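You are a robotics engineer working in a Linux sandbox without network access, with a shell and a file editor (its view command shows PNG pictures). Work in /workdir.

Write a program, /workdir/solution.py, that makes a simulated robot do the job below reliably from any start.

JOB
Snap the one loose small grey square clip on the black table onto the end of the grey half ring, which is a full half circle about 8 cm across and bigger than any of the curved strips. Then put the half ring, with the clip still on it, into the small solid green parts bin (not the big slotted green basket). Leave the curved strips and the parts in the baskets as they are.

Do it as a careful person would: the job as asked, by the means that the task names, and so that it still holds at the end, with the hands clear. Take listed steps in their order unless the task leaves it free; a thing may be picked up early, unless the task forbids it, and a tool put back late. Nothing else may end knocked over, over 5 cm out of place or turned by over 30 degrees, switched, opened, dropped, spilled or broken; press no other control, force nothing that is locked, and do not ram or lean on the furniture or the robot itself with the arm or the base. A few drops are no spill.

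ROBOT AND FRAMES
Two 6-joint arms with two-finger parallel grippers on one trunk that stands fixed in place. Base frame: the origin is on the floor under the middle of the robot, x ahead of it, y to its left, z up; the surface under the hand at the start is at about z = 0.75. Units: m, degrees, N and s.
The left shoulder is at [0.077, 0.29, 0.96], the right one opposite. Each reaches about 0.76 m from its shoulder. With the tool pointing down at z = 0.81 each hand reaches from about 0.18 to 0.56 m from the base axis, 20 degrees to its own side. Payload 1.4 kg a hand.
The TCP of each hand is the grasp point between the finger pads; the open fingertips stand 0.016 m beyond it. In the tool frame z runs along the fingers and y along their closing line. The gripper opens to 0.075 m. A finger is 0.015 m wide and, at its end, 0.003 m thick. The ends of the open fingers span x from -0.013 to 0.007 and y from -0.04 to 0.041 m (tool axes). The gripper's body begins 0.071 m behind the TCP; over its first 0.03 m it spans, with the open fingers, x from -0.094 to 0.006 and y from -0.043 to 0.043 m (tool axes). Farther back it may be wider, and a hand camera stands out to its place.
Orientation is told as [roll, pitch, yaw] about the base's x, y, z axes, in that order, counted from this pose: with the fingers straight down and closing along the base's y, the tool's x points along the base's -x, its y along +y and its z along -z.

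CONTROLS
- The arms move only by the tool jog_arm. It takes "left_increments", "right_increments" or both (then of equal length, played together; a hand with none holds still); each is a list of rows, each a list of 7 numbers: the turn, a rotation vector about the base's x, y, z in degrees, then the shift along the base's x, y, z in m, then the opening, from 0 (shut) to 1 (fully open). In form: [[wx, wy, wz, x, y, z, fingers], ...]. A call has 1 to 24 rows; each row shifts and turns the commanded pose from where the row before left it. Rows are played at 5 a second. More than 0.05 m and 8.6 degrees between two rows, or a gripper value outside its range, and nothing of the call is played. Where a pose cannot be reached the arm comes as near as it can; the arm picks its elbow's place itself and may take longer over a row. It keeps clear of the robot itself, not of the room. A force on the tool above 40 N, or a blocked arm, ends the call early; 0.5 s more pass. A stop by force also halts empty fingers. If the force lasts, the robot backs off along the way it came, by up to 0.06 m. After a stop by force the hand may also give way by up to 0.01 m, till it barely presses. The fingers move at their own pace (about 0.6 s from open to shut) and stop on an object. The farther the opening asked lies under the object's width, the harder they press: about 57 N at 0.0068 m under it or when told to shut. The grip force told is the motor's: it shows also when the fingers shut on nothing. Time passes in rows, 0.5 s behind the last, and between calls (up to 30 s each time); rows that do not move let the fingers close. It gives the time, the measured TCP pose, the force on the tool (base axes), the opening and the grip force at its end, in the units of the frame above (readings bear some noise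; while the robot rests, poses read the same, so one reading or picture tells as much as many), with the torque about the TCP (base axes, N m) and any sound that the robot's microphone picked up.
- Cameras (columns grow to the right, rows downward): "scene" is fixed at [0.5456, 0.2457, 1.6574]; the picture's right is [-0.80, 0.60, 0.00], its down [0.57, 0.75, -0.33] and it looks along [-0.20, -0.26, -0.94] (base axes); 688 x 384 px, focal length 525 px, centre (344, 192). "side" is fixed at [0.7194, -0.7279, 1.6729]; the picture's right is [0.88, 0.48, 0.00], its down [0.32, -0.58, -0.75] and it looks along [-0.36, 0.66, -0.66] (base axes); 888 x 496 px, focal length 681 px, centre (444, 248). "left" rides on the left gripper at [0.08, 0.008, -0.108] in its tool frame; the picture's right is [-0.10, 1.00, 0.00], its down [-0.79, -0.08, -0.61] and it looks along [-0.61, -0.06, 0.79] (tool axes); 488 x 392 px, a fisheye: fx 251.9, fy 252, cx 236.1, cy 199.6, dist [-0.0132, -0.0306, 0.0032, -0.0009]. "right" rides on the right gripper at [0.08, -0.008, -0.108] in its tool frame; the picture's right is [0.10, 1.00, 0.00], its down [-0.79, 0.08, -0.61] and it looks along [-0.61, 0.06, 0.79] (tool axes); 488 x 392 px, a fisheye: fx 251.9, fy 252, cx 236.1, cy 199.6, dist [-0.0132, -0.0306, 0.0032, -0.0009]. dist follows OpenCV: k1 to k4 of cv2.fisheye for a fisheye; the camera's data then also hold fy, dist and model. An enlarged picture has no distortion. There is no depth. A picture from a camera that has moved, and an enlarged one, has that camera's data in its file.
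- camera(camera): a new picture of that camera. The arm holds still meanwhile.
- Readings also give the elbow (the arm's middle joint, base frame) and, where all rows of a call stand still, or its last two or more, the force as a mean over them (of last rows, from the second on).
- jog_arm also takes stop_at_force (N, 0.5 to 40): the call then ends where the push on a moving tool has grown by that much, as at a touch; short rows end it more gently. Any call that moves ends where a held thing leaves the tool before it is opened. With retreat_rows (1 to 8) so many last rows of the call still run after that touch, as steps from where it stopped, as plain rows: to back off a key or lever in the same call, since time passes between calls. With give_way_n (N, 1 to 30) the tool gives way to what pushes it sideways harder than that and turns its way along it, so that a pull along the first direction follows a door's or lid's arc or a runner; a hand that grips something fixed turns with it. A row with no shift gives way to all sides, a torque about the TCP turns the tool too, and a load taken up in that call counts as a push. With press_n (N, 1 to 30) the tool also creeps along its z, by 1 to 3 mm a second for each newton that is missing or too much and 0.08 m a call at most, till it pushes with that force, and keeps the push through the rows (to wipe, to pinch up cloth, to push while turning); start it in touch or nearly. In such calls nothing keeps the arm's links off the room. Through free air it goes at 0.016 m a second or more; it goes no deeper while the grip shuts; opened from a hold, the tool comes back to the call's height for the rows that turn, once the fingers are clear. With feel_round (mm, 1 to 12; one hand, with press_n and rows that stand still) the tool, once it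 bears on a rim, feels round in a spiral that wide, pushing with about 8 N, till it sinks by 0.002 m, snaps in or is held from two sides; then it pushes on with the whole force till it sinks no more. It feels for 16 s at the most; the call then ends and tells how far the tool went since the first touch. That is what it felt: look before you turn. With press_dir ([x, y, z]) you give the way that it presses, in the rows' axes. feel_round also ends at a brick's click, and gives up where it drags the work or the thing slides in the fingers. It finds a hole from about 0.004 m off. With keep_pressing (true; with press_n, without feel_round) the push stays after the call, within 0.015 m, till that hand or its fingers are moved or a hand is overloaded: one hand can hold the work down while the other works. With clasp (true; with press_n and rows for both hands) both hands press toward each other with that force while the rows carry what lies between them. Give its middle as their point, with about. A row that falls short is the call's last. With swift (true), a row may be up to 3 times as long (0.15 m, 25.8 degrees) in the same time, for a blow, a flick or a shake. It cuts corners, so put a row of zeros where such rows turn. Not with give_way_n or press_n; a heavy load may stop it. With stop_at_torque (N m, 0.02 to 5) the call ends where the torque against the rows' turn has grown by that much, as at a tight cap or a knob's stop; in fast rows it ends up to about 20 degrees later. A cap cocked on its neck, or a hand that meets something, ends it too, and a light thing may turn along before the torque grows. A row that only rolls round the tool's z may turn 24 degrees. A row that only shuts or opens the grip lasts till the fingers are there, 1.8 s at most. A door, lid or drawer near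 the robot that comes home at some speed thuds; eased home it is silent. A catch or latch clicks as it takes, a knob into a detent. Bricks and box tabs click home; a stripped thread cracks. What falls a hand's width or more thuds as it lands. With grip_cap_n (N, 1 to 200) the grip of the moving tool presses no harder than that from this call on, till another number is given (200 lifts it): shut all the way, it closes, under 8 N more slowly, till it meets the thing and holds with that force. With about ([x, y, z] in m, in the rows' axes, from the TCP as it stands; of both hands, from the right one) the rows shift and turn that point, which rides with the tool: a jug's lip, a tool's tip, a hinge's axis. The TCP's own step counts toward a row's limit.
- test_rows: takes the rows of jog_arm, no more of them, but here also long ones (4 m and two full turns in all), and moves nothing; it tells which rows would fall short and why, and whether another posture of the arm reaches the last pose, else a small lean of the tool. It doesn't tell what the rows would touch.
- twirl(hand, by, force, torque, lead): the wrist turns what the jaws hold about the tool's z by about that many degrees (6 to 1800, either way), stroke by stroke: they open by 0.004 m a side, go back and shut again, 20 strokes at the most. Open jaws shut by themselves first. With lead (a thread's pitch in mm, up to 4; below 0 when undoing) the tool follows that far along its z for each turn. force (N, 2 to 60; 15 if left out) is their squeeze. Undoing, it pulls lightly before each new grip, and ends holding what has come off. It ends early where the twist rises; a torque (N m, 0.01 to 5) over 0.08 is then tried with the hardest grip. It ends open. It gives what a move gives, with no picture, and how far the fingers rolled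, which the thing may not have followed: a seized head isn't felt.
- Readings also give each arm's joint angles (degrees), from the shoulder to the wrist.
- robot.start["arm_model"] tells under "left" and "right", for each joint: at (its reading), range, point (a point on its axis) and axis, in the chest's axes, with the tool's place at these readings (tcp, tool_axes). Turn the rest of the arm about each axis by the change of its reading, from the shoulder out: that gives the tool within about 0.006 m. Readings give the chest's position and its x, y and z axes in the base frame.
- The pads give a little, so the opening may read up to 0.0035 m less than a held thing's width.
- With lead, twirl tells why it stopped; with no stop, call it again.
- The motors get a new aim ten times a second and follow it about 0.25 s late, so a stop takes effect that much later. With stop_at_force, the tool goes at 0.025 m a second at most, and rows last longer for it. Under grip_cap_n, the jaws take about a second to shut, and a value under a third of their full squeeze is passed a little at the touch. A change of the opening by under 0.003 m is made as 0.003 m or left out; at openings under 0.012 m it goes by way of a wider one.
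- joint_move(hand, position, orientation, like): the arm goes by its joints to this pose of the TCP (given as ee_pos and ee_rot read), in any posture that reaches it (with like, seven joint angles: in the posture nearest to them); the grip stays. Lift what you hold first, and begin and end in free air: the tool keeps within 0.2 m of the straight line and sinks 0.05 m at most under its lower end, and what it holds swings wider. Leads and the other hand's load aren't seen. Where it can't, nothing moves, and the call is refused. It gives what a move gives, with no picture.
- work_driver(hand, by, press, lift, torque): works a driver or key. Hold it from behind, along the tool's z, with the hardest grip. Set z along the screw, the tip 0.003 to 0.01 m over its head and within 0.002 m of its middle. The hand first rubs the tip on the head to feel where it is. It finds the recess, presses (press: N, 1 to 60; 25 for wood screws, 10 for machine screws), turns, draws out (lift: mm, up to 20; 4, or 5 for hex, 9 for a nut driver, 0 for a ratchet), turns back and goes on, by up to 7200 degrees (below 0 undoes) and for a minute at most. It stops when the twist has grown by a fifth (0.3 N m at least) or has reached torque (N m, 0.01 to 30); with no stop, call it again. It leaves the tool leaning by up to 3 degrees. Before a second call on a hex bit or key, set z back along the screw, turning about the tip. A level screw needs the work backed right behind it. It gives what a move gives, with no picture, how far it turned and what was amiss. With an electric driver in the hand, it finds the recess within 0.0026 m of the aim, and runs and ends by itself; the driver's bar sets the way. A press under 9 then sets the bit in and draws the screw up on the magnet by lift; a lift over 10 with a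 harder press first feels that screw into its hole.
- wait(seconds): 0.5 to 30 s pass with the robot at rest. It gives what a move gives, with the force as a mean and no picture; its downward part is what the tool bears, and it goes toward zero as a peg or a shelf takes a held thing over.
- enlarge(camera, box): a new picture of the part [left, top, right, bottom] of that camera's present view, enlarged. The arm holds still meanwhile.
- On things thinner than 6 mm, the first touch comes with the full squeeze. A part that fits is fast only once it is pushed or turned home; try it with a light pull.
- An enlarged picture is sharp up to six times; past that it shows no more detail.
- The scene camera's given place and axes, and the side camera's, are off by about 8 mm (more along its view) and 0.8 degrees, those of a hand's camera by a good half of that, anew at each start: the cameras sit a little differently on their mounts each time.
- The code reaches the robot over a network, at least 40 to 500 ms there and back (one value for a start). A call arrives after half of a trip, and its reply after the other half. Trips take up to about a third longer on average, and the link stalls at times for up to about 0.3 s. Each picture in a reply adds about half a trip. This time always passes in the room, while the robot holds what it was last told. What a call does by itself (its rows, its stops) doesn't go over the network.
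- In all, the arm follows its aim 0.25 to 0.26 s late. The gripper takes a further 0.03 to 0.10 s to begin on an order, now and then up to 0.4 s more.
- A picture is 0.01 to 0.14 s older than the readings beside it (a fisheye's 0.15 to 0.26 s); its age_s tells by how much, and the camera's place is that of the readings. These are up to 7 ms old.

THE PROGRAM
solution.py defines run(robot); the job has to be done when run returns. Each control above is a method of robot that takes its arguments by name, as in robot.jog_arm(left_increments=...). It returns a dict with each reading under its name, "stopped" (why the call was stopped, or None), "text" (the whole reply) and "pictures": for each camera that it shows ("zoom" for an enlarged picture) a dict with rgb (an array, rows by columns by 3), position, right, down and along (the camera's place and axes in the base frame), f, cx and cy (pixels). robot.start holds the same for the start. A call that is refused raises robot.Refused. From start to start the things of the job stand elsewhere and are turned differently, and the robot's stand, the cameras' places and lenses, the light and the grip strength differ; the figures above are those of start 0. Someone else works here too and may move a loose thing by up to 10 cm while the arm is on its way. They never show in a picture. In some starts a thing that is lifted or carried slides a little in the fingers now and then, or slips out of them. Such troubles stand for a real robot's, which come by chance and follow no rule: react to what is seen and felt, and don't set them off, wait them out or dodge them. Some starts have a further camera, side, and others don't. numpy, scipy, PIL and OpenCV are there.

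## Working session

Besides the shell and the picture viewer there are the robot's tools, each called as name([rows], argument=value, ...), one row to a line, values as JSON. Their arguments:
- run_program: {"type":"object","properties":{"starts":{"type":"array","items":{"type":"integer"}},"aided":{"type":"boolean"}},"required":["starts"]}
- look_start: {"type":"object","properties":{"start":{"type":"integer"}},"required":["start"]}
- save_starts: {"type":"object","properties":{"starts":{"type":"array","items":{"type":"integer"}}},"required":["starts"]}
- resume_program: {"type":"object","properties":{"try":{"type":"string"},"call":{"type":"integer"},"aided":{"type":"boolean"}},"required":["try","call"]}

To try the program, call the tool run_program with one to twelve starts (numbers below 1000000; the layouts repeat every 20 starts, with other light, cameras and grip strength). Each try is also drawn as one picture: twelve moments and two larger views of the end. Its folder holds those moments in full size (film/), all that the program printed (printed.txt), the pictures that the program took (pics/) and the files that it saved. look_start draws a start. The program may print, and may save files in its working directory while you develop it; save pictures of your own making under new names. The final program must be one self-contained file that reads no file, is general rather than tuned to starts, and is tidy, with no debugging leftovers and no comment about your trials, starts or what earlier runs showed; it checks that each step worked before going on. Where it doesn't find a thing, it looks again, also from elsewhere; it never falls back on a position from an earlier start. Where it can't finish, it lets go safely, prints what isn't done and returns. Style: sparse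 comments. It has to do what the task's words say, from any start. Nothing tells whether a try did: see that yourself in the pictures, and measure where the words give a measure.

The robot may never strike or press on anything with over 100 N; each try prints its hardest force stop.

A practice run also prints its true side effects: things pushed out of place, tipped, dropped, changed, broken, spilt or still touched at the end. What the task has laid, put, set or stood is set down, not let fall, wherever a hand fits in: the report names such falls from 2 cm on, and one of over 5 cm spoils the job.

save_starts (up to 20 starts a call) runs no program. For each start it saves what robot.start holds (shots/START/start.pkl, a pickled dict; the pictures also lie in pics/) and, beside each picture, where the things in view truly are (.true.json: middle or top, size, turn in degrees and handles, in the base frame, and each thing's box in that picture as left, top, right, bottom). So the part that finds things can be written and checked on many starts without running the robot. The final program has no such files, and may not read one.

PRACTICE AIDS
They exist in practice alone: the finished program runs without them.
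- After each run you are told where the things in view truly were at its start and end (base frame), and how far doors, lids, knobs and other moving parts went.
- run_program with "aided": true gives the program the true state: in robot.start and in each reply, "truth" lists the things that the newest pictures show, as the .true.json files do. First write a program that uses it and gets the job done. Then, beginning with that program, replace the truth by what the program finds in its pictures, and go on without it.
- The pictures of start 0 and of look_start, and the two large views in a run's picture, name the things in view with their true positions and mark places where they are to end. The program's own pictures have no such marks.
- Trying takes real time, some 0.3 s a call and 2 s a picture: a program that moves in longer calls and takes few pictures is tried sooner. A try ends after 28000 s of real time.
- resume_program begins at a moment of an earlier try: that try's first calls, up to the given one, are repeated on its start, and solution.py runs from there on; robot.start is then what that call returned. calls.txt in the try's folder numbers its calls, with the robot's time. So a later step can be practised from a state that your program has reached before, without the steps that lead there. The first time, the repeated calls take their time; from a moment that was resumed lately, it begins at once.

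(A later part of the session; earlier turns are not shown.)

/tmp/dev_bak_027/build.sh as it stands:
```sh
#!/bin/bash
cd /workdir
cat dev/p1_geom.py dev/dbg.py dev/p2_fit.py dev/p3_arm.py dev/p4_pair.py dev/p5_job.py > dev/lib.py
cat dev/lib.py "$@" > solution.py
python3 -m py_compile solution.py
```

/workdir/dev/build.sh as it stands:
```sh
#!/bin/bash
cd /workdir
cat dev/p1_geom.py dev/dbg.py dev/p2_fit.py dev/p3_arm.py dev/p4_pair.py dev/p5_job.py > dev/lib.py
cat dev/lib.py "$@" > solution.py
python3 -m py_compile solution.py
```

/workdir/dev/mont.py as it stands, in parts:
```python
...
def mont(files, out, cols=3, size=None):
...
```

```bash
cd /workdir; cat dev/p5_job.py
```

```text
# ---------------------------------------------------------------- the things

class Thing:
    """Something to be found; where is its pose on the table, if that is known."""

    def __init__(self, cell):
        self.cell, self.where, self.last, self.seeker, self.posts = cell, None, None, None, None

    def middle(self, T):
        return apply(T, self.shape.P.mean(0))[:2]

    def forget(self, arm, T):
        """It has to be looked for again, first by this arm and near this pose."""
        self.where, self.last, self.seeker = None, T, arm

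    def room(self, P):
        """How far points keep from the tall things that were seen beside it."""
        apart = np.linalg.norm(P[:, None, :2] - self.posts[:, :2], axis=2) - 0.012
        return np.maximum(apart, P[:, 2:] - self.posts[:, 2]).min(initial=1)

    def view(self, arm, guesses, reach):
        return arm.look(np.vstack([apply(T, self.shape.P) for T in guesses]), reach)

    def fit(self, view, guesses, reach, degrees, covered, tries):
        return locate(view, self.shape, guesses, reach, degrees, 0.6 * reach, covered, tries)

    def sight(self, arm, reach, degrees, tries):
        """Look at it again where it is thought to be; tells if it is still about there."""
        before, guesses = self.where, [inv(arm.pose) @ self.where]
        score, T = self.fit(self.view(arm, guesses, reach), guesses, reach, degrees, arm.covers, tries)
        dbg('sight', self.name, score, dbg_gap(self.where, arm.pose @ T))  # dbg
        self.where = arm.pose @ T
        moved = gap(before, self.where)
        if score < self.sure * (1 if reach > 0.01 else 0.75) or norm(moved[:3]) > 0.015 + 1.2 * reach:
            self.forget(arm, before)
            raise Trouble(f'the {self.name} is no longer where it was')
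        return norm(moved[3:]) < 0.4


class Bin(Thing):
    name, shape, spot, likely, sure, level = 'bin', BIN, staticmethod(spot_bin), 0.45, 0.43, 0
    up = EZ

    def fit(self, view, guesses, reach, degrees, covered, tries):
        """Its long edges match also when it is shifted along them or turned round, so those are tried as well."""
        def rated(T, reach):
            score, T = locate(view, BIN, [T], reach, degrees, 0.7 * reach, covered, tries)
            return score * bin_filled(view, T, covered), T

        if reach < 0.02:
            return rated(guesses[0], reach)
        found = best([rated(guesses[0] @ frame(turn(EZ, a), EY * y), reach) for y in (0, -0.05, 0.05) for a in (0, 180)])
        return best([found] + [rated(found[1] @ frame(turn(EZ, a)), 0.02) for a in (0, 180)])

    def examine(self, arm, guesses):
        return self.fit(self.view(arm, guesses, 0.035), guesses, 0.035, 8, arm.covers, 100)

    def distance(self, P):
        """How far points are from the bin's block; below 0 inside."""
        return (np.abs(apply(inv(self.where), P)) - [0.054, 0.084, 0.075]).max(-1)


class Part(Thing):
    @property
    def arm(self):
        return next((arm for arm in self.cell.arms.values() if arm.part is self), None)

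    @property
    def face(self):
        """1 if the side that is called up is the one toward the hand, else -1."""
        return int(np.sign((-self.arm.holds if self.arm else self.where)[2, :3] @ self.up))

    def slid(self, T):
        """Poses to which it may have slid between the pads."""
        return [about_tips(turn(EY, a)) @ T for a in range(-30, 31, 3)]

    def inspect(self):
        """See how it sits in the fingers now; tells if it is there."""
        arm = self.arm
        view = self.view(arm, [arm.holds], 0.01)
        guesses = [arm.holds] + shortlist(view, self.shape, self.slid(arm.holds), 0.008, arm.covers)
        score, T = locate(view, self.shape, guesses, 0.003, 3, 0.002, arm.covers, 12)
        dbg('held', self.name, score, dbg_gap(arm.holds, T), 'opening', arm.opening / MM)  # dbg
        there = score > 0.42 and np.linalg.norm(apply(T, self.shape.P) - EZ * FINGERTIP, axis=1).min() < 0.012
        if there:
            arm.holds = T
        return there

    def well_held(self):
        tips = shift(EZ * FINGERTIP)
        miss = gap(inv(self.grasps(self.face)[0]) @ tips, inv(self.arm.holds) @ tips)
        return norm(miss[:2]) < self.leeway[0] and miss[2] > -self.leeway[1] and norm(miss[3:]) < 0.3


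class Clip(Part):
    name, shape, spot, likely, sure, level = 'clip', CLIP, staticmethod(spot_clip), 0.35, 0.52, 0.0022
    up, opening, widths, leeway, handy = EZ, 0.03, (0.0105, 0.0165), (0.006, 0.0035), 1

    def grasps(self, face):
        """Its poses in the tool frame; the handy ones, which suit the joining, come first."""
        return [frame(turn(EZ, a) @ np.diag([1, -face, -face]), [1.5 * MM, 0, FINGERTIP - 2.2 * MM]) for a in (0, 90)]

    def fit(self, view, *arguments):
        """Its two ends have one outline, so the shades have to tell which is the mouth."""
        score, T = super().fit(view, *arguments)
        other = T @ frame(turn(EZ, 180))
        dbg('mouth', contrast(view, T[:3, 3], (CLIP, T), (CLIP, other)))  # dbg
        return score, other if contrast(view, T[:3, 3], (CLIP, T), (CLIP, other)) < -0.08 else T

    def examine(self, arm, guesses):
        view = self.view(arm, guesses, 0.018)
        turned = [guesses[0] @ frame(turn(EZ, a) @ turn(EX, b)) for a in range(0, 180, 15) for b in (0, 180)]
        T = locate(view, CLIP, turned, 0.008, 7, 0.015, arm.covers, 6)[1]
        return self.fit(view, [T, T @ frame(turn(EX, 180))], 0.012, 3, arm.covers, 18)


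class Ring(Part):
    name, spot, likely, level = 'ring', staticmethod(spot_ring), 0.5, HALF_WIDTH
    up, opening, widths, leeway, handy = -EY, 0.02, (0.00015, 0.006), (0.01, 0.004), 2

    @property
    def shape(self):
        return JOINED if self.cell.snapped else RING

    @property
    def sure(self):
        return 0.45 if self.cell.snapped else 0.58

    def grasps(self, face):
        """Its poses in the tool frame; the handy ones, which suit the joining, come first."""
        places = zip(*ring_line(STRAIGHT + RADIUS * np.radians([65, 59, 100, 135, 30])))
        return [mirrored(inv(frame(axes(t, -n, EY), c - EY * (FINGERTIP - HALF_WIDTH))), face) for c, t, n in places]

    def slid(self, T):
        return [S @ about_centre(turn(EY, a)) for S in super().slid(T) for a in range(-24, 25, 4)]

    def fit(self, view, guesses, reach, degrees, covered, tries):
        """The arc also matches when it is turned about its centre or turned over, so those are tried as well."""
        score, T = super().fit(view, guesses, reach, degrees, covered, tries)
        if reach < 0.01:
            return score, T
        others = [shortlist(view, self.shape, [T @ about_centre(turn(EY, a) @ over) for a in range(-90, 91, 3)],
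                            0.004, covered)[0] for over in (np.eye(3), turn(turn(EY, 80) @ EZ, 180))]
        return locate(view, self.shape, [T] + others, 0.005, 5, 0.006, covered, 36)

    def examine(self, arm, guesses):
        view = self.view(arm, guesses, 0.025)
        T = locate(view, self.shape, guesses, 0.015, 10, 0.02, arm.covers, 120)[1]
        score, T = self.fit(view, [T], 0.012, 6, arm.covers, 36)
        dbg('clip on', contrast(view, (T @ SEATED)[:3, 3], (JOINED, T), (RING, T)))  # dbg
        if self.cell.snapped and contrast(view, (T @ SEATED)[:3, 3], (JOINED, T), (RING, T)) < 0.25:
            score = 0
        return score, T


def about_tips(R):
    return shift(EZ * FINGERTIP) @ frame(R) @ shift(-EZ * FINGERTIP)


def about_centre(R):
    return shift([STRAIGHT, 0, -RADIUS]) @ frame(R) @ shift([-STRAIGHT, 0, RADIUS])


# ---------------------------------------------------------------- the job

FLOOR = 7 * MM
STAND_EDGE = 0.175
AREA = np.array([[0.24, -0.37], [0.62, 0.37]])
SPOTS = np.array([(x, y) for x in (0.42, 0.3, 0.54) for y in (0, -0.17, 0.17, -0.34, 0.34)])


class Job:
    def __init__(self, robot):
        self.cell = cell = Cell(robot)
        self.arms = cell.arms
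        self.clip, self.ring, self.bin = Clip(cell), Ring(cell), Bin(cell)
        self.done = False
        DBG['job'] = self  # dbg

    def make_room(self, arm, spot):
        """Move the other arm aside, unless it is far enough from a spot already."""
        other = self.arms[-arm.side]
        y = np.clip(other.side * spot[1] + 0.26, 0.12, 0.45)
        if other.side * other.pose[1, 3] < y - 0.03 or other.pose[0, 3] > 0.4:
            other.travel(frame(DOWN, [0.29, other.side * y, CLEAR + 0.035]))

    def watch(self, arm, spot):
        """A wide view of the table round a spot, in the base frame."""
        self.make_room(arm, spot)
        if not arm.part:
            arm.grip = 1.0
        arm.travel(arm.leaned(frame(DOWN, [np.clip(spot[0] - 0.02, 0.27, 0.5), spot[1], TABLE + 0.17])))
        arm.calibrate()
        around = [(spot[0] + x, spot[1] + y, TABLE) for x in (-0.13, 0.15) for y in (-0.13, 0.13)]
        view = arm.look(apply(inv(arm.pose), around))
        view.T = arm.pose @ view.T
        return view

    def places(self, thing):
        """Where to look, and with which arm: at the last place, where the scene camera hints, then all over."""
        def nearer(spot):
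            return max(self.arms.values(), key=lambda arm: arm.side * (spot[1] + 0.01) - 0.12 * bool(arm.part))

        last = [] if thing.last is None else [thing.middle(thing.last)]
        for spot in last:
            yield np.clip(spot, *AREA), thing.seeker
        scene = View(self.cell.call('camera', camera='scene')['pictures']['scene'])
        hints = [thing.middle(guesses[0]) for _, guesses in thing.spot(scene, AREA.mean(0), 375)]
        hints = [spot for spot in hints if (np.clip(spot, *AREA) == spot).all()]
        first = (last + hints + [SPOTS[0]])[0]
        for spot in hints[:2] + sorted(SPOTS, key=lambda spot: norm(spot - first)):
            yield spot, nearer(spot)

    def search(self, thing):
        for spot, arm in self.places(thing):
            view = self.watch(arm, spot)
            dbg_save(view.rgb, 'wide')  # dbg
            candidates = [guesses for likeness, guesses in thing.spot(view, spot, 190) if likeness > thing.likely]
            if thing.last is not None and thing.last[2, 3] < TABLE + 0.03 and norm(thing.middle(thing.last) - spot) < 0.1:
                candidates.append([thing.last])
            for guesses in candidates:
                middle = thing.middle(guesses[0])
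                if norm(middle - np.clip(middle, *AREA)) > 0.05:
                    continue
                score, T = thing.examine(arm, [inv(arm.pose) @ guess for guess in guesses])
                T = arm.pose @ T
                dbg('search', thing.name, len(candidates), score, dbg_pose(T))  # dbg
                if score > thing.sure + 0.05 and abs(T[2, 3] - TABLE) < 0.045 and abs(T[2, :3] @ thing.up) > 0.8:
                    eye, level = view.T[:3, 3], TABLE + thing.level
                    T[:3, 3] = eye + (T[:3, 3] - eye) * (level - eye[2]) / (T[2, 3] - eye[2])
                    thing.where, thing.posts = T, spot_posts(view, thing.middle(T))
                    dbg('posts', len(thing.posts), thing.room(T[None, :3, 3]))  # dbg
                    return arm
        raise Lost(f'the {thing.name} cannot be found')

    def choose_grasp(self, part, wanted):
        """The arm, the grasp and whether it is a handy one by the wanted arm; any other serves to move the part."""
        grasps = part.grasps(part.face)
        options = [(wanted, grasp, True, least) for least in (7, 0) for grasp in grasps[:part.handy]]
        options += [(arm, about_tips(turn(EY, lean) @ turn(EZ, spin)) @ grasp, False, 6) for lean in (0, 15, -15, 30, -30)
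                    for arm in (wanted, self.arms[-wanted.side]) for grasp in grasps for spin in (0, 180)]
        for edge, (arm, grasp, handy, least) in itertools.product((STAND_EDGE, 0), options):
            hand = part.where @ inv(grasp)
            P = apply(hand, hand_points(part.opening))
            free = min(self.bin.distance(P).min(), part.room(P), P[:, 0].min() - edge)
            if free > 0.005 and arm.margin(hand, 0, 0.04) > least:
                return arm, grasp, handy
        raise Lost(f'the {part.name} lies out of reach')

    def pick(self, part, arm, grasp):
        if arm.part:
            return self.lay_down(arm.part, arm)
        self.make_room(arm, part.middle(part.where))
        arm.grip = part.opening / WIDEST
        arm.travel(shift(EZ * 0.04) @ part.where @ inv(grasp))
        arm.calibrate()
        if not part.sight(arm, 0.025, 8, 80):
            return None
        for height in (0.02, 0.012, 0.012, 0.012):
            arm.settle(shift(EZ * height) @ part.where @ inv(grasp))
            if not part.sight(arm, 0.005, 3, 18):
                return None
            miss = arm.miss(part.where @ inv(grasp))
            if height < 0.015 and norm(miss[:2]) < 1.5 * MM:
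                break
        arm.touch_down(-miss[2], 0.008)
        for _ in range(3):
            part.sight(arm, 0.005, 3, 18)
            miss = arm.miss(part.where @ inv(grasp))
            if norm(miss[:2]) < 3.5 * MM:
                break
            arm.jog([*miss[:2], 0.015], pace=0.008)
            arm.touch_down(0.008, 0.008)
        dbg('at', dbg_gap(grasp, inv(arm.pose) @ part.where))  # dbg
        part.forget(arm, part.where)
        arm.set_grip(part.widths[1])
        arm.set_grip(0)
        if not part.widths[0] < arm.opening < part.widths[1]:
            raise Trouble(f'the fingers missed the {part.name}')
        arm.part, arm.holds = part, grasp
        arm.jog(EZ * 0.03, pace=0.01)
        part.inspect()

    def lay_down(self, part, wanted):
        """Put a part on a free spot, turned so that the wanted arm gets a handy grasp on it."""
        arm, grasp = part.arm, part.grasps(part.face)[0]
        taken = [thing.middle(thing.where) for thing in (self.clip, self.ring, self.bin) if thing.where is not None]
        spots = [(0.33, 0), (0.31, 0.08 * wanted.side), (0.31, -0.08 * wanted.side)]
        spot = max(spots, key=lambda spot: min([0.1] + [norm(p - spot) for p in taken]))
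        self.make_room(arm, spot)
        part.inspect()
        poses = [frame(turn(EZ, yaw) @ DOWN, [*spot, TABLE + FINGERTIP]) @ grasp for yaw in range(0, 360, 15)]
        where = max(poses, key=lambda T: min(arm.margin(T @ inv(arm.holds)), wanted.margin(T @ inv(grasp))))
        arm.travel(shift(EZ * 0.03) @ where @ inv(arm.holds))
        part.inspect()
        arm.settle(shift(EZ * 0.022) @ where @ inv(arm.holds), 2 * MM, 2)
        arm.touch_down(0.012, 0.025)
        arm.let_go(part.opening)
        part.seeker = wanted
        arm.rise()

    def take_both(self):
        """One step toward having each part in its hand; tells if they are."""
        parts = self.ring, self.clip
        for part in parts[::-1]:
            if not part.arm and part.where is None:
                self.search(part)
        side = self.ring.face * self.clip.face
        wanted = {self.ring: self.arms[side], self.clip: self.arms[-side]}
        for part in parts:
            if part.arm and not (part.arm is wanted[part] and part.well_held()):
                return self.lay_down(part, wanted[part])
        plans = [(part, *self.choose_grasp(part, wanted[part])) for part in parts if not part.arm]
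        if not plans:
            return True
        return self.pick(*min(plans, key=lambda plan: plan[3])[:3])

    def meeting_place(self, ring_arm, clip_arm):
        """The clip's pose for the joining: where both cameras see its mouth, low but clear of the bin."""
        lean = turn(EZ, 0 if self.clip.face > 0 else -25) @ turn(EX, 55)
        for height in (0.08, 0.1, 0.12, 0.14):
            hand = mirrored(frame(lean @ DOWN, [0.34, -0.04, TABLE + height]), ring_arm.side)
            place = hand @ self.clip.grasps(self.clip.face)[0]
            P = np.vstack([arm.extent(place @ inv(arm.holds)) for arm in (ring_arm, clip_arm)])
            if self.bin.distance(P).min() > 0.025:
                break
        dbg('meeting', height)  # dbg
        return place

    def join(self):
        ring_arm, clip_arm = self.ring.arm, self.clip.arm
        side, pair = ring_arm.side, Pair(ring_arm, clip_arm)
        place = self.meeting_place(ring_arm, clip_arm)
        self.make_room(clip_arm, place[:2, 3] - (0, 0.12 * side))
        clip_arm.travel(place @ inv(clip_arm.holds))
        ring_arm.swing(shift([0, 0.04 * side, 0.02]) @ pair.hand_for(shift([0.04, 0, 0])))
        dbg_state(self, pair)  # dbg
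        try:
            pair.line_up()
            dbg_state(self, pair)  # dbg
            pair.enter()
            dbg_state(self, pair)  # dbg
            pair.snap()
        except Trouble:
            if not self.cell.snapped:
                pair.part()
                raise
        if not ring_arm.part:
            ring_arm.back_off()
            clip_arm.jog(-EZ * 0.025, pace=0.005)
        clip_arm.let_go(self.clip.opening)
        clip_arm.back_off()

    def placing(self, arm):
        """The hand's pose in the bin's frame that sets the ring on its floor, well clear of the walls."""
        B, level = self.bin.where, DOWN @ self.ring.grasps(self.ring.face)[0][:3, :3] @ arm.holds[:3, :3].T
        heading = turn(EZ, np.degrees(np.arctan2(B[1, 0], B[0, 0])))
        upright = frame(heading, [*B[:2, 3], TABLE])
        hand, options = hand_points(0.012), []
        points = np.vstack([apply(arm.holds, JOINED.P[::4]), hand])
        for yaw, lean in itertools.product(range(0, 360, 10), range(0, 46, 5)):
            R = heading.T @ arm.outward(B[:3, 3], lean) @ turn(EZ, yaw) @ level
            P = points @ R.T
            z = FLOOR - P[:, 2].min()
            inside = P[P[:, 2] + z < 0.08, :2]
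            room = ([0.047, 0.073] - np.ptp(inside, axis=0) / 2).min()
            xy = (0, -0.004) - (inside.min(0) + inside.max(0)) / 2
            T = frame(R, [*xy, z])
            tight = 0.02 - min(self.bin.room(apply(upright @ T, hand)), 0.02)
            options.append((min(room, 0.012) + 0.1 * room - lean * 0.25 * MM - 0.4 * tight, room, T))
        for _, room, T in top(options, len(options)):
            if room > 0.002 and arm.margin(B @ T, 0, 0.1) > 11:
                dbg('placing', room / MM, dbg_pose(upright @ T @ frame(DOWN)))  # dbg
                return T
        return None

    def deliver(self, wanted):
        ring, bin_, arm = self.ring, self.bin, self.ring.arm
        ring.inspect()
        planned, inside = arm.holds, self.placing(arm)
        if inside is None:
            if arm is wanted and ring.well_held():
                raise Lost('the bin stands out of reach')
            return self.lay_down(ring, wanted)
        self.make_room(arm, bin_.where[:2, 3])
        arm.travel(shift(EZ * 0.1) @ bin_.where @ inside)
        ring.inspect()
        if not bin_.sight(arm, 0.03, 8, 100) or norm(gap(planned, arm.holds)[3:]) > 0.1:
            return None
        if arm.margin(bin_.where @ inside, 0, 0.09) < 5:
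            return None
        for height in (0.088, 0.088, 0.088, 0.04, 0.04):
            miss = arm.miss(bin_.where @ inside)
            if norm(miss[:2]) > 2.5 * MM or norm(miss[3:]) > 0.05 or -miss[2] > height + 0.01:
                arm.settle(shift(EZ * height) @ bin_.where @ inside, 2 * MM)
                bin_.sight(arm, 0.008, 3, 30)
                dbg('over', gap(bin_.where @ inside, arm.pose)[3:] * 57.3, apply(inv(bin_.where), arm.pose[:3, 3]) / MM - inside[:3, 3] / MM)  # dbg
        ring.inspect()
        lowest = apply(inside @ arm.holds, JOINED.P)[:, 2].min()
        arm.settle(bin_.where @ shift(EZ * max(FLOOR - lowest, 0)) @ inside, 2 * MM, 2)
        arm.let_go(0.012)
        arm.jog(EZ * 0.1, pace=0.012)
        dbg('out', apply(inv(bin_.where), arm.pose[:3, 3]) / MM - inside[:3, 3] / MM)  # dbg

    def recover(self, anew):
        """Get the hands up and empty ones open; to begin anew, also put everything down."""
        for arm in self.arms.values():
            if not arm.part and arm.opening < 0.011:
                arm.set_grip(0.012)
            arm.rise()
        if anew:
            self.put_down()
            for thing in (self.clip, self.ring, self.bin):
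                thing.where = None

    def advance(self):
        ring, bin_ = self.ring, self.bin
        if self.cell.snapped and not ring.arm and ring.where is None:
            arm = self.search(ring)
            if bin_.where is not None:
                bin_.forget(arm, bin_.where)
        if bin_.where is None:
            self.search(bin_)
        wanted = self.arms[1 if bin_.where[1, 3] > 0 else -1]
        if not self.cell.snapped:
            if self.take_both():
                self.join()
        elif ring.arm:
            self.deliver(wanted)
        elif bin_.distance(apply(ring.where, RING.P.mean(0))) < 0:
            dbg('in bin', dbg_pose(inv(bin_.where) @ ring.where), apply(inv(bin_.where) @ ring.where, RING.P.mean(0)) / MM)  # dbg
            self.done = True
        else:
            self.pick(ring, *self.choose_grasp(ring, wanted)[:2])

    def put_down(self):
        for arm in self.arms.values():
            if arm.part:
                with contextlib.suppress(Trouble):
                    self.lay_down(arm.part, arm)

    def finish(self):
        self.put_down()
        for arm in self.arms.values():
            with contextlib.suppress(Trouble):
                arm.travel(frame(DOWN, [0.3, 0.25 * arm.side, TABLE + 0.2]))


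def run(robot):
    job = Job(robot)
    for arm in job.arms.values():
        arm.calibrate()
    work(job)  # dbg


def work(job):  # dbg
    patience, upset = 18, None
    for _ in range(60):
        try:
            if upset:
                job.recover(isinstance(upset, Lost))
            upset = None
            job.advance()
            dbg_state(job)  # dbg
        except Trouble as trouble:
            dbg('TROUBLE', trouble)  # dbg
            patience, upset = patience - (6 if isinstance(trouble, Lost) else 1), trouble
            print(f'{"Trying again" if patience > 0 else "Giving up"}: {trouble}.')
        if job.done or patience <= 0:
            break
    job.finish()
    if job.done:
        print('Done: the half ring lies in the bin with the clip on its end.')
    elif job.cell.snapped:
        print('Not done: the clip is snapped on, but the half ring was not seen to lie in the bin with it.')
    else:
        print('Not done: the clip is not on the half ring, and the ring is not in the bin.')
```

```bash
cd /workdir; dev/build.sh; tail -5 solution.py; cat dev/t20.py; cat dev/t10.py; head -30 runs/050_start13/log.txt; ls runs/050_start13 | head -30; head -30 runs/050_start19/log.txt
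```

```text
        print('Done: the half ring lies in the bin with the clip on its end.')
    elif job.cell.snapped:
        print('Not done: the clip is snapped on, but the half ring was not seen to lie in the bin with it.')
    else:
        print('Not done: the clip is not on the half ring, and the ring is not in the bin.')
from t10 import *
import time
# ring examine from poor guesses, on recorded search pictures
class A:
    def __init__(s, pic): s.pic=pic
    def look(s,P,m): return View(s.pic)
    def covers(s,P,e): return np.zeros(len(P),bool)
class C: snapped=False
for run in sorted(glob.glob('/workdir/runs/02[89]_*')):
    run=os.path.basename(run)
    for l in open(f'/workdir/runs/{run}/log.txt'):
        if 'TEXT heard: snap' in l: C.snapped=True
        if 'calibrate' in l and int(l[1:].split()[0])<8: C.snapped=False
        if 'search ring' in l and float(l.split()[5])>0.55:
            c=int(l[1:].split()[0]); import re
            n=[float(x) for x in re.findall(r'-?\d+\.?\d*',l.split('ring')[1])]
            T=frame(rot(np.radians(n[5:8])),np.array(n[2:5])*MM); r=Ring(C); a=A(pic_of(run,c))
            t=time.time(); s0,T0=r.examine(a,[T]); out=['%.2f (%.1fs)'%(s0,time.time()-t)]
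            over=turn(turn(EY,80)@EZ,180)
            for R in (turn(EY,35),turn(EY,-60),over,turn(EY,40)@over):
                s,T1=r.examine(a,[T0@about_centre(R)]); g=gap(T0,T1)
                out.append('%.2f (%2.0f %3.0f)'%(s,norm(g[:3])/MM,np.degrees(norm(g[3:]))))
            print(run,c,C.snapped,' | '.join(out),flush=True)
from off import *
import time
def pic_of(run, call):
    calls=[l.split() for l in open(f'/workdir/runs/{run}/calls.txt') if l[0].isdigit()]
    en=[int(c[0]) for c in calls if c[-1]=='enlarge']
    fs=sorted(glob.glob(f'/workdir/runs/{run}/pics/*_zoom.png'))
    return picture(fs[en.index(call)])
def shortlist(view, shape, guesses, reach, covered, n):
    few = RNG.permutation(view.seen(shape, guesses[0], covered))[:200]
    return [T for _, T in top([view.slide(shape, T, few, reach, 2) for T in guesses], n)]
def slid(T, ring):
    tip=shift(EZ*FINGERTIP); middle=shift([STRAIGHT,0,-RADIUS])
    return [T]+[tip@frame(turn(EY,a))@inv(tip)@T@middle@frame(turn(EY,b))@inv(middle) for a in range(-30,31,3) for b in (range(-24,25,4) if ring else [0])]
def overlap(T):
    P=apply(T,RING.P); P=P[(abs(P[:,0])<0.007)&(abs(P[:,1])<0.004)]
    return (FINGERTIP-P[:,2].mean()+HALF_WIDTH)/MM
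if __name__=='__main__':
  for run,state,call in (('027_start3',77,83),('027_start3',77,50),('027_start7',None,81),('027_start1',None,None)):
    states=sorted(int(f.split('state')[1][:-4]) for f in glob.glob(f'/workdir/runs/{run}/state*.pkl'))
    state=state or states[2]
    if call is None:
        call=[int(l[1:].split()[0]) for l in open(f'/workdir/runs/{run}/log.txt') if 'held ring' in l][1]
    job,pair=load(f'{run}/state{state}.pkl'); arm=job.ring.arm
    view=View(pic_of(run,call),arm.mount); cov=lambda P,e: behind_fingers(P,e,0.002)
    for k in range(3):
        t=time.time()
        g=shortlist(view,RING,slid(arm.holds,True),0.008,cov,5)
        s,T=locate(view,RING,[arm.holds]+g,0.003,3,0.002,cov,12)
        print(run,call,round(s,2),dbg_gap(arm.holds,T),'overlap %.1f -> %.1f'%(overlap(arm.holds),overlap(T)),round(time.time()-t,1))
[3 3] calibrate left 0.879 [-6.7   2.74 -1.55] mm [ 0.21 -0.65 -0.24] deg
[6 8] calibrate right 0.831 [-1.83  2.5   1.89] mm [0.01 0.11 0.27] deg
[12 15] search bin 2 0.739 [481.41 241.09 750.33] mm [-0.16  2.07 -5.05] deg
[12 15] posts 84 0.147
[18 25] mouth 0.424
[18 25] search clip 2 0.892 [ 365.24 -185.34  756.48] mm [  4.94   6.29 175.09] deg
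[18 25] posts 16 0.097
[23 35] clip on 0.3
[23 35] search ring 2 0.665 [437.62 -35.57 752.49] mm [59.06 87.78 81.3 ] deg
[23 35] posts 0 1.0
[27 42] mouth 0.438
[27 42] sight clip 0.805 [-8.07 -8.28  1.01] mm [-1.95 -0.12  0.4 ] deg
[32 48] mouth 0.569
[32 48] sight clip 0.807 [ 0.09 -2.11  1.1 ] mm [ 0.01 -0.28 -0.03] deg
[36 51] mouth 0.609
[36 51] sight clip 0.806 [ 0.25 -1.43  0.12] mm [ 0.05 -0.    0.2 ] deg
[40 56] touch 11.372 [ 8.7 11.8 11.8 11.9]
[41 56] mouth 0.696
[41 56] sight clip 0.788 [-1.5  -0.41 -0.5 ] mm [ 0.13  0.01 -0.17] deg
[41 56] at [ 0.59 -1.28 -0.07] mm [0.27 0.14 0.13] deg
[45 63] held clip 0.754 [0.75 0.16 0.55] mm [-0.09 -0.38  0.28] deg opening 13.2
[47 66] held clip 0.754 [-0.04  0.01 -0.08] mm [-0.01 -0.02 -0.02] deg opening 13.2
[51 74] held clip 0.664 [-0.02  0.02 -0.03] mm [ 0.28  0.04 -0.18] deg opening 13.2
[59 83] touch 12.0 [10.9 13.  16.  18.1 21.5 21.5 21.7]
[67 95] mouth 0.094
[67 95] search clip 2 0.751 [299.07  97.29 750.75] mm [ -3.39 -12.35 152.2 ] deg
[67 95] posts 0 1.0
[71 105] sight ring 0.932 [  6.83   1.52 -73.49] mm [176.17  -1.67  34.71] deg
[71 105] TROUBLE the ring is no longer where it was
[75 109] clip on -0.418
calls.txt
f001_c011_wide.jpg
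f002_c012_other.jpg
f003_c012_other.jpg
f004_c012_other.jpg
f005_c012_other.jpg
f006_c012_other.jpg
f007_c012_other.jpg
f008_c012_other.jpg
f009_c012_other.jpg
f010_c017_wide.jpg
f011_c018_clip.jpg
f012_c018_clip.jpg
f013_c022_wide.jpg
f014_c023_ring.jpg
f015_c023_ring.jpg
f016_c023_ring.jpg
f017_c027_clip.jpg
f018_c032_clip.jpg
f019_c036_clip.jpg
f020_c041_clip.jpg
f021_c045_clip.jpg
f022_c047_clip.jpg
f023_c051_clip.jpg
f024_c066_wide.jpg
f025_c067_clip.jpg
f026_c067_clip.jpg
f027_c071_ring.jpg
f028_c071_ring.jpg
f029_c074_wide.jpg
[3 3] calibrate left 0.858 [ 2.4   1.16 -5.86] mm [-0.51 -0.02  0.  ] deg
[6 8] calibrate right 0.734 [ 3.17  2.52 -6.01] mm [ 0.13 -0.04 -0.27] deg
[12 15] search bin 2 0.739 [481.35 270.11 749.06] mm [  4.13   0.38 -86.19] deg
[12 15] posts 213 0.129
[19 27] mouth -0.321
[19 27] search clip 2 0.887 [ 376.24 -173.59  755.21] mm [ -1.61   1.37 179.18] deg
[19 27] posts 66 0.096
[24 36] clip on 0.298
[24 36] search ring 2 0.705 [441.25 -31.41 751.45] mm [54.89 87.16 86.15] deg
[24 36] posts 0 1.0
[28 42] mouth 0.447
[28 42] sight clip 0.808 [ 1.38 -2.42  1.06] mm [-0.47 -0.42 -0.04] deg
[31 45] mouth 0.507
[31 45] sight clip 0.823 [ 0.69 -1.88  0.01] mm [ 0.11 -0.36  0.06] deg
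[36 49] mouth 0.578
[36 49] sight clip 0.835 [ 0.63 -0.56  0.34] mm [-0.01 -0.1   0.09] deg
[41 55] touch 11.674 [ 7.9 10.7 13.1 13.2 13.4]
[42 55] mouth 0.675
[42 55] sight clip 0.812 [-0.15 -0.63 -0.99] mm [ 0.08  0.1  -0.1 ] deg
[42 55] at [3.28 1.53 0.77] mm [ 0.37 -0.44  0.  ] deg
[46 61] held clip 0.758 [2.85 0.28 0.88] mm [-0.27 -0.42  0.02] deg opening 13.3
[48 64] held clip 0.757 [0.01 0.   0.01] mm [-0.02 -0.05 -0.02] deg opening 13.3
[53 72] held clip 0.735 [ 0.01 -0.01  0.02] mm [ 0.28  0.01 -0.09] deg opening 13.3
[60 80] touch 12.0 [13.1 16.4 17.9 19.7 19.9 19.9]
[68 92] mouth 0.109
[68 92] search clip 2 0.81 [313.41  74.72 754.8 ] mm [ -3.85  -7.86 148.23] deg
[68 92] posts 0 1.0
[72 102] sight ring 0.922 [ 16.74   2.35 -71.92] mm [176.05   0.12  34.98] deg
[72 102] TROUBLE the ring is no longer where it was
[76 106] clip on -0.363
```

```bash
cd /workdir; cat dev/mont.py; cat dev/off.py; python3 - <<'E'
from PIL import Image
fs=['runs/050_start13/f014_c023_ring.jpg','runs/050_start13/f015_c023_ring.jpg','runs/050_start13/f016_c023_ring.jpg']
ims=[Image.open(f).resize((520,520)) for f in fs]
W=Image.new('RGB',(1560,520))
for i,im in enumerate(ims): W.paste(im,(520*i,0))
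W.save('/tmp/m.png')
E
```

```text
import sys
from PIL import Image, ImageDraw
def mont(files, out, cols=3, size=None):
    ims=[Image.open(f).convert('RGB') if isinstance(f,str) else Image.fromarray(f) for f in files]
    if size: ims=[i.resize((int(i.width*size/max(i.size)),int(i.height*size/max(i.size))),Image.LANCZOS) for i in ims]
    W=max(i.width for i in ims);H=max(i.height for i in ims)
    rows=(len(ims)+cols-1)//cols
    M=Image.new('RGB',(W*min(cols,len(ims)),H*rows))
    for j,i in enumerate(ims):
        M.paste(i,((j%cols)*W,(j//cols)*H))
        if isinstance(files[j],str): ImageDraw.Draw(M).text(((j%cols)*W+3,(j//cols)*H+3),files[j].split('/')[-1],fill=(255,255,0))
    M.save(out)
if __name__=='__main__':
    mont(sys.argv[3:],sys.argv[1],int(sys.argv[2]))
import sys, pickle, json, glob
sys.path.insert(0,'/workdir/dev')
from lib import *
DBG['save']=False
class FakeRobot:
    def __init__(s, n): s.start=pickle.load(open(f'/workdir/shots/{n}/start.pkl','rb'))
    def wait(s, seconds): return dict(text='', stopped=None)
def arms(n):
    c=Cell(FakeRobot(n)); return c, c.arms[1], c.arms[-1]
def truth(n):
    out={}
    for f in glob.glob(f'/workdir/shots/{n}/pics/*.true.json'):
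        d=json.load(open(f))
        for t in (d if isinstance(d,list) else d.get('things',d)): out[t['name']]=t
    return out
def picture(png):
    d=json.load(open(png.rsplit('.',1)[0]+'.json')); d['rgb']=np.array(Image.open(png).convert('RGB')); return d
def load(path):
    n=int(path.split('_start')[1].split('/')[0])%20
    return dbg_load(FakeRobot(n), path)
```

View /tmp/m.png

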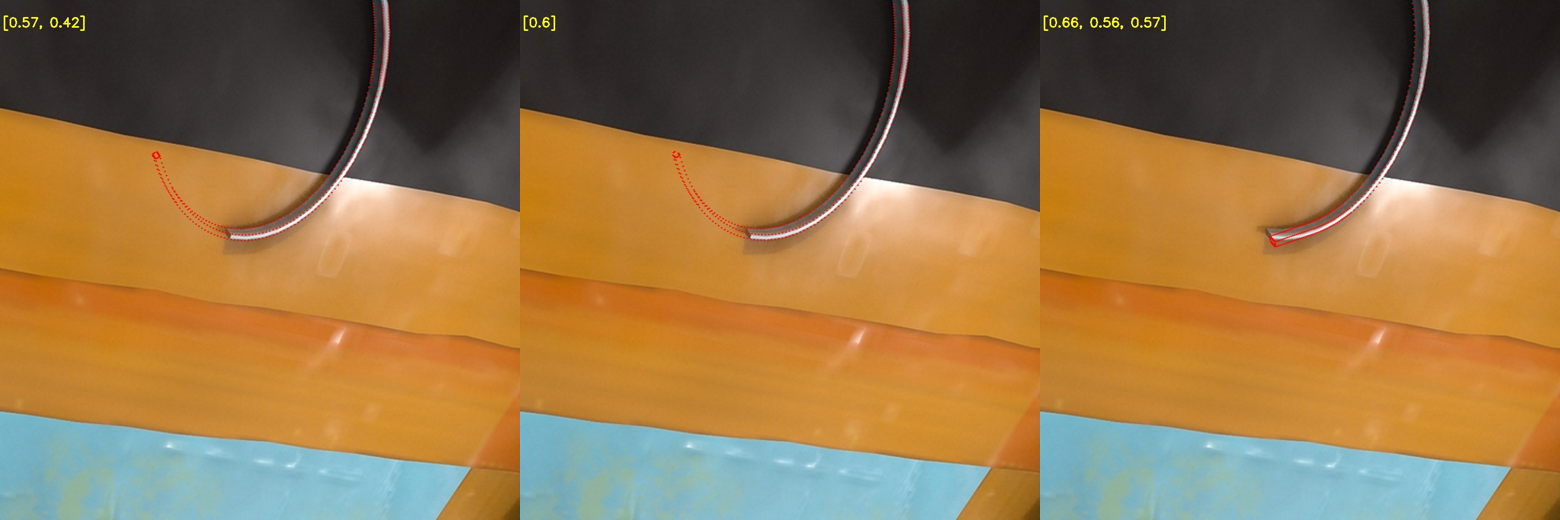

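```bash
cd /workdir; cat dev/ed.py; python3 - <<'E'
import sys; sys.path.insert(0,'dev')
from mont import mont
import glob
mont(['runs/050_start13/f013_c022_wide.jpg', glob.glob('runs/050_start19/f*_c024_ring.jpg')[-1], 'runs/050_start13/f028_c071_ring.jpg'],'/tmp/m.png',3,450)
E
```

```text
def sub(path, *pairs):
    path = '/workdir/dev/' + path
    s=open(path).read()
    for a,b in pairs:
        assert s.count(a) == 1, (s.count(a), a)
        s=s.replace(a,b)
    open(path,'w').write(s)
def cut(path, a, b, new):
    path = '/workdir/dev/' + path
    s=open(path).read()
    i=s.index(a); j=s.index(b, i) if b else len(s)
    open(path,'w').write(s[:i]+new+s[j:])
```

View /tmp/m.png

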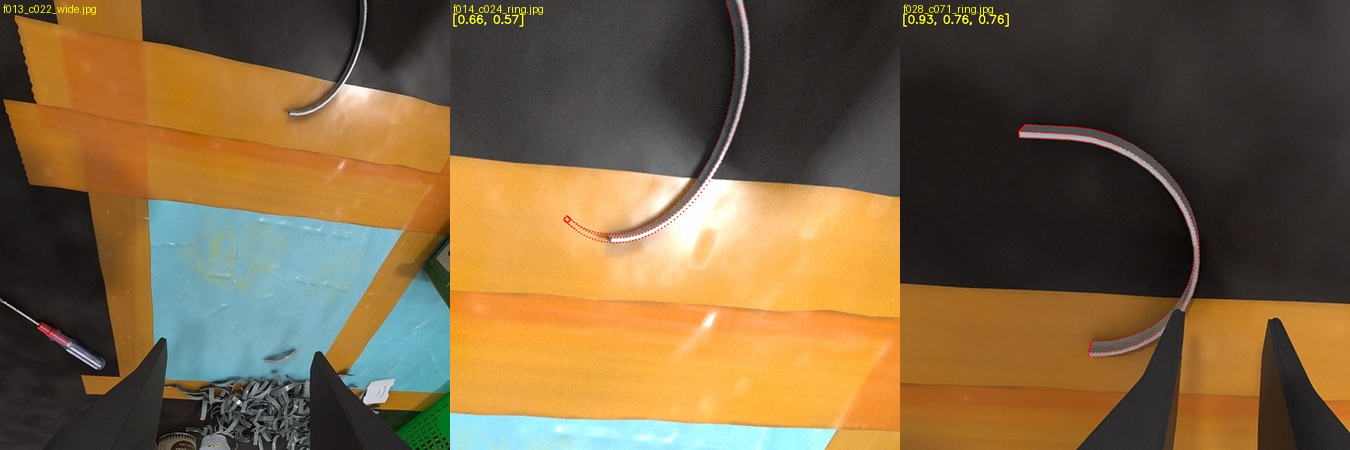

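```bash
cd /workdir; for r in runs/0{2,3,4}[0-9]_*; do n=$(grep -c TROUBLE $r/log.txt 2>/dev/null); if [ "${n:-0}" -gt 0 ]; then echo "$r: $(grep TROUBLE $r/log.txt | sed 's/.*TROUBLE //' | sort | uniq -c | tr '\n' ';' | cut -c1-200)"; fi; done | grep -v '^runs/04[1-9]' ; ls runs | cut -c1-3 | uniq -c | tr '\n' ' '; cat dev/fault.py
```

```text
runs/027_start3:       1 the ring slipped out of the fingers;      1 the tip sticks in the clip;
runs/027_start7:      36 the ring is no longer where it was;      1 the ring slipped out of the fingers;
runs/028_start3:       1 the bin is no longer where it was;
runs/028_start7:       1 the ring slipped out of the fingers;
runs/028_start9:       1 a part has slid too far in the fingers;      1 the bin is no longer where it was;
runs/029_start13:       1 the ring is no longer where it was;
runs/029_start14:       1 the ring cannot be found;      1 the ring slipped out of the fingers;
runs/030_start16:       1 the clip is no longer where it was;      3 the clip lies out of reach;      1 the clip slipped out of the fingers;      1 the tip sticks in the clip;
runs/030_start17:       1 the clip is no longer where it was;      3 the clip lies out of reach;      1 the clip slipped out of the fingers;      1 the tip sticks in the clip;
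runs/035_start21:       1 the ring slipped out of the fingers;
runs/035_start28:       3 the ring slipped out of the fingers;
runs/040_start34:       1 the bin is no longer where it was;
runs/040_start36:       1 the bin is no longer where it was;      1 the left arm was stopped: stopped in row 5 (left hand): the arm was blocked; the commanded pose is now the measured one;
      1 002       1 003       1 004       1 005       1 006       1 007       1 008       1 009       1 010       1 011       1 012       1 013       1 014       1 015       1 016       1 017       1 018       1 019       1 020       1 021       1 022       1 023       1 024       6 025       1 026       6 027       4 028       4 029       6 030       1 031       1 032       1 033       1 034      10 035       1 036       1 037       1 038       1 039      10 040       1 041       1 042       1 043       1 044       1 045       2 046       8 047       1 048       1 049      10 050 

FAULTS = {0: ('clip', 'enter'), 1: ('clip', 'snap'), 2: ('ring', 'line_up'), 3: ('clip', 'line_up'), 4: ('ring', 'snap'),
          5: ('clip', 'line_up'), 6: ('ring', 'deliver'), 7: ('ring', 'line_up'), 8: ('clip', 'enter'), 9: ('clip', 'line_up')}
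FAULT = FAULTS[int(os.getcwd().split('start')[-1].split('/')[0]) % 10] if 'start' in os.getcwd() else None
plain_run = run


def lose(job, name):
    arm = getattr(job, name).arm
    dbg('TROUBLE injected: lose', name, arm.pose[:3, 3])
    job.cell.robot.jog_arm(**{arm.name + '_increments': [[0] * 6 + [0.35]] * 5 + [[0] * 7] * 5})


def once(cls, method, action):
    plain = getattr(cls, method)
    def wrapped(self, *a):
        if action(self, *a) is not False:
            setattr(cls, method, plain)
        return plain(self, *a)
    setattr(cls, method, wrapped)


def run(robot):
    what, when = FAULT
    print('FAULT', FAULT)
    if what.startswith('move'):
        def stale(job, part, arm, grasp):
            if part.name != what[5:]:
                return False
            part.where = shift([-0.07, 0.06 * (1 if part.name == 'ring' else -0.3), 0]) @ part.where @ frame(turn(part.up, 20))
            dbg('TROUBLE injected: stale', part.name)
        once(Job, 'pick', stale)
    elif when == 'over':
        once(Bin, 'sight', lambda *a: lose(DBG['job'], what))
    else:
        once(Job if hasattr(Job, when) else Pair, when, lambda *a: lose(DBG['job'], what))
    plain_run(robot)
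```

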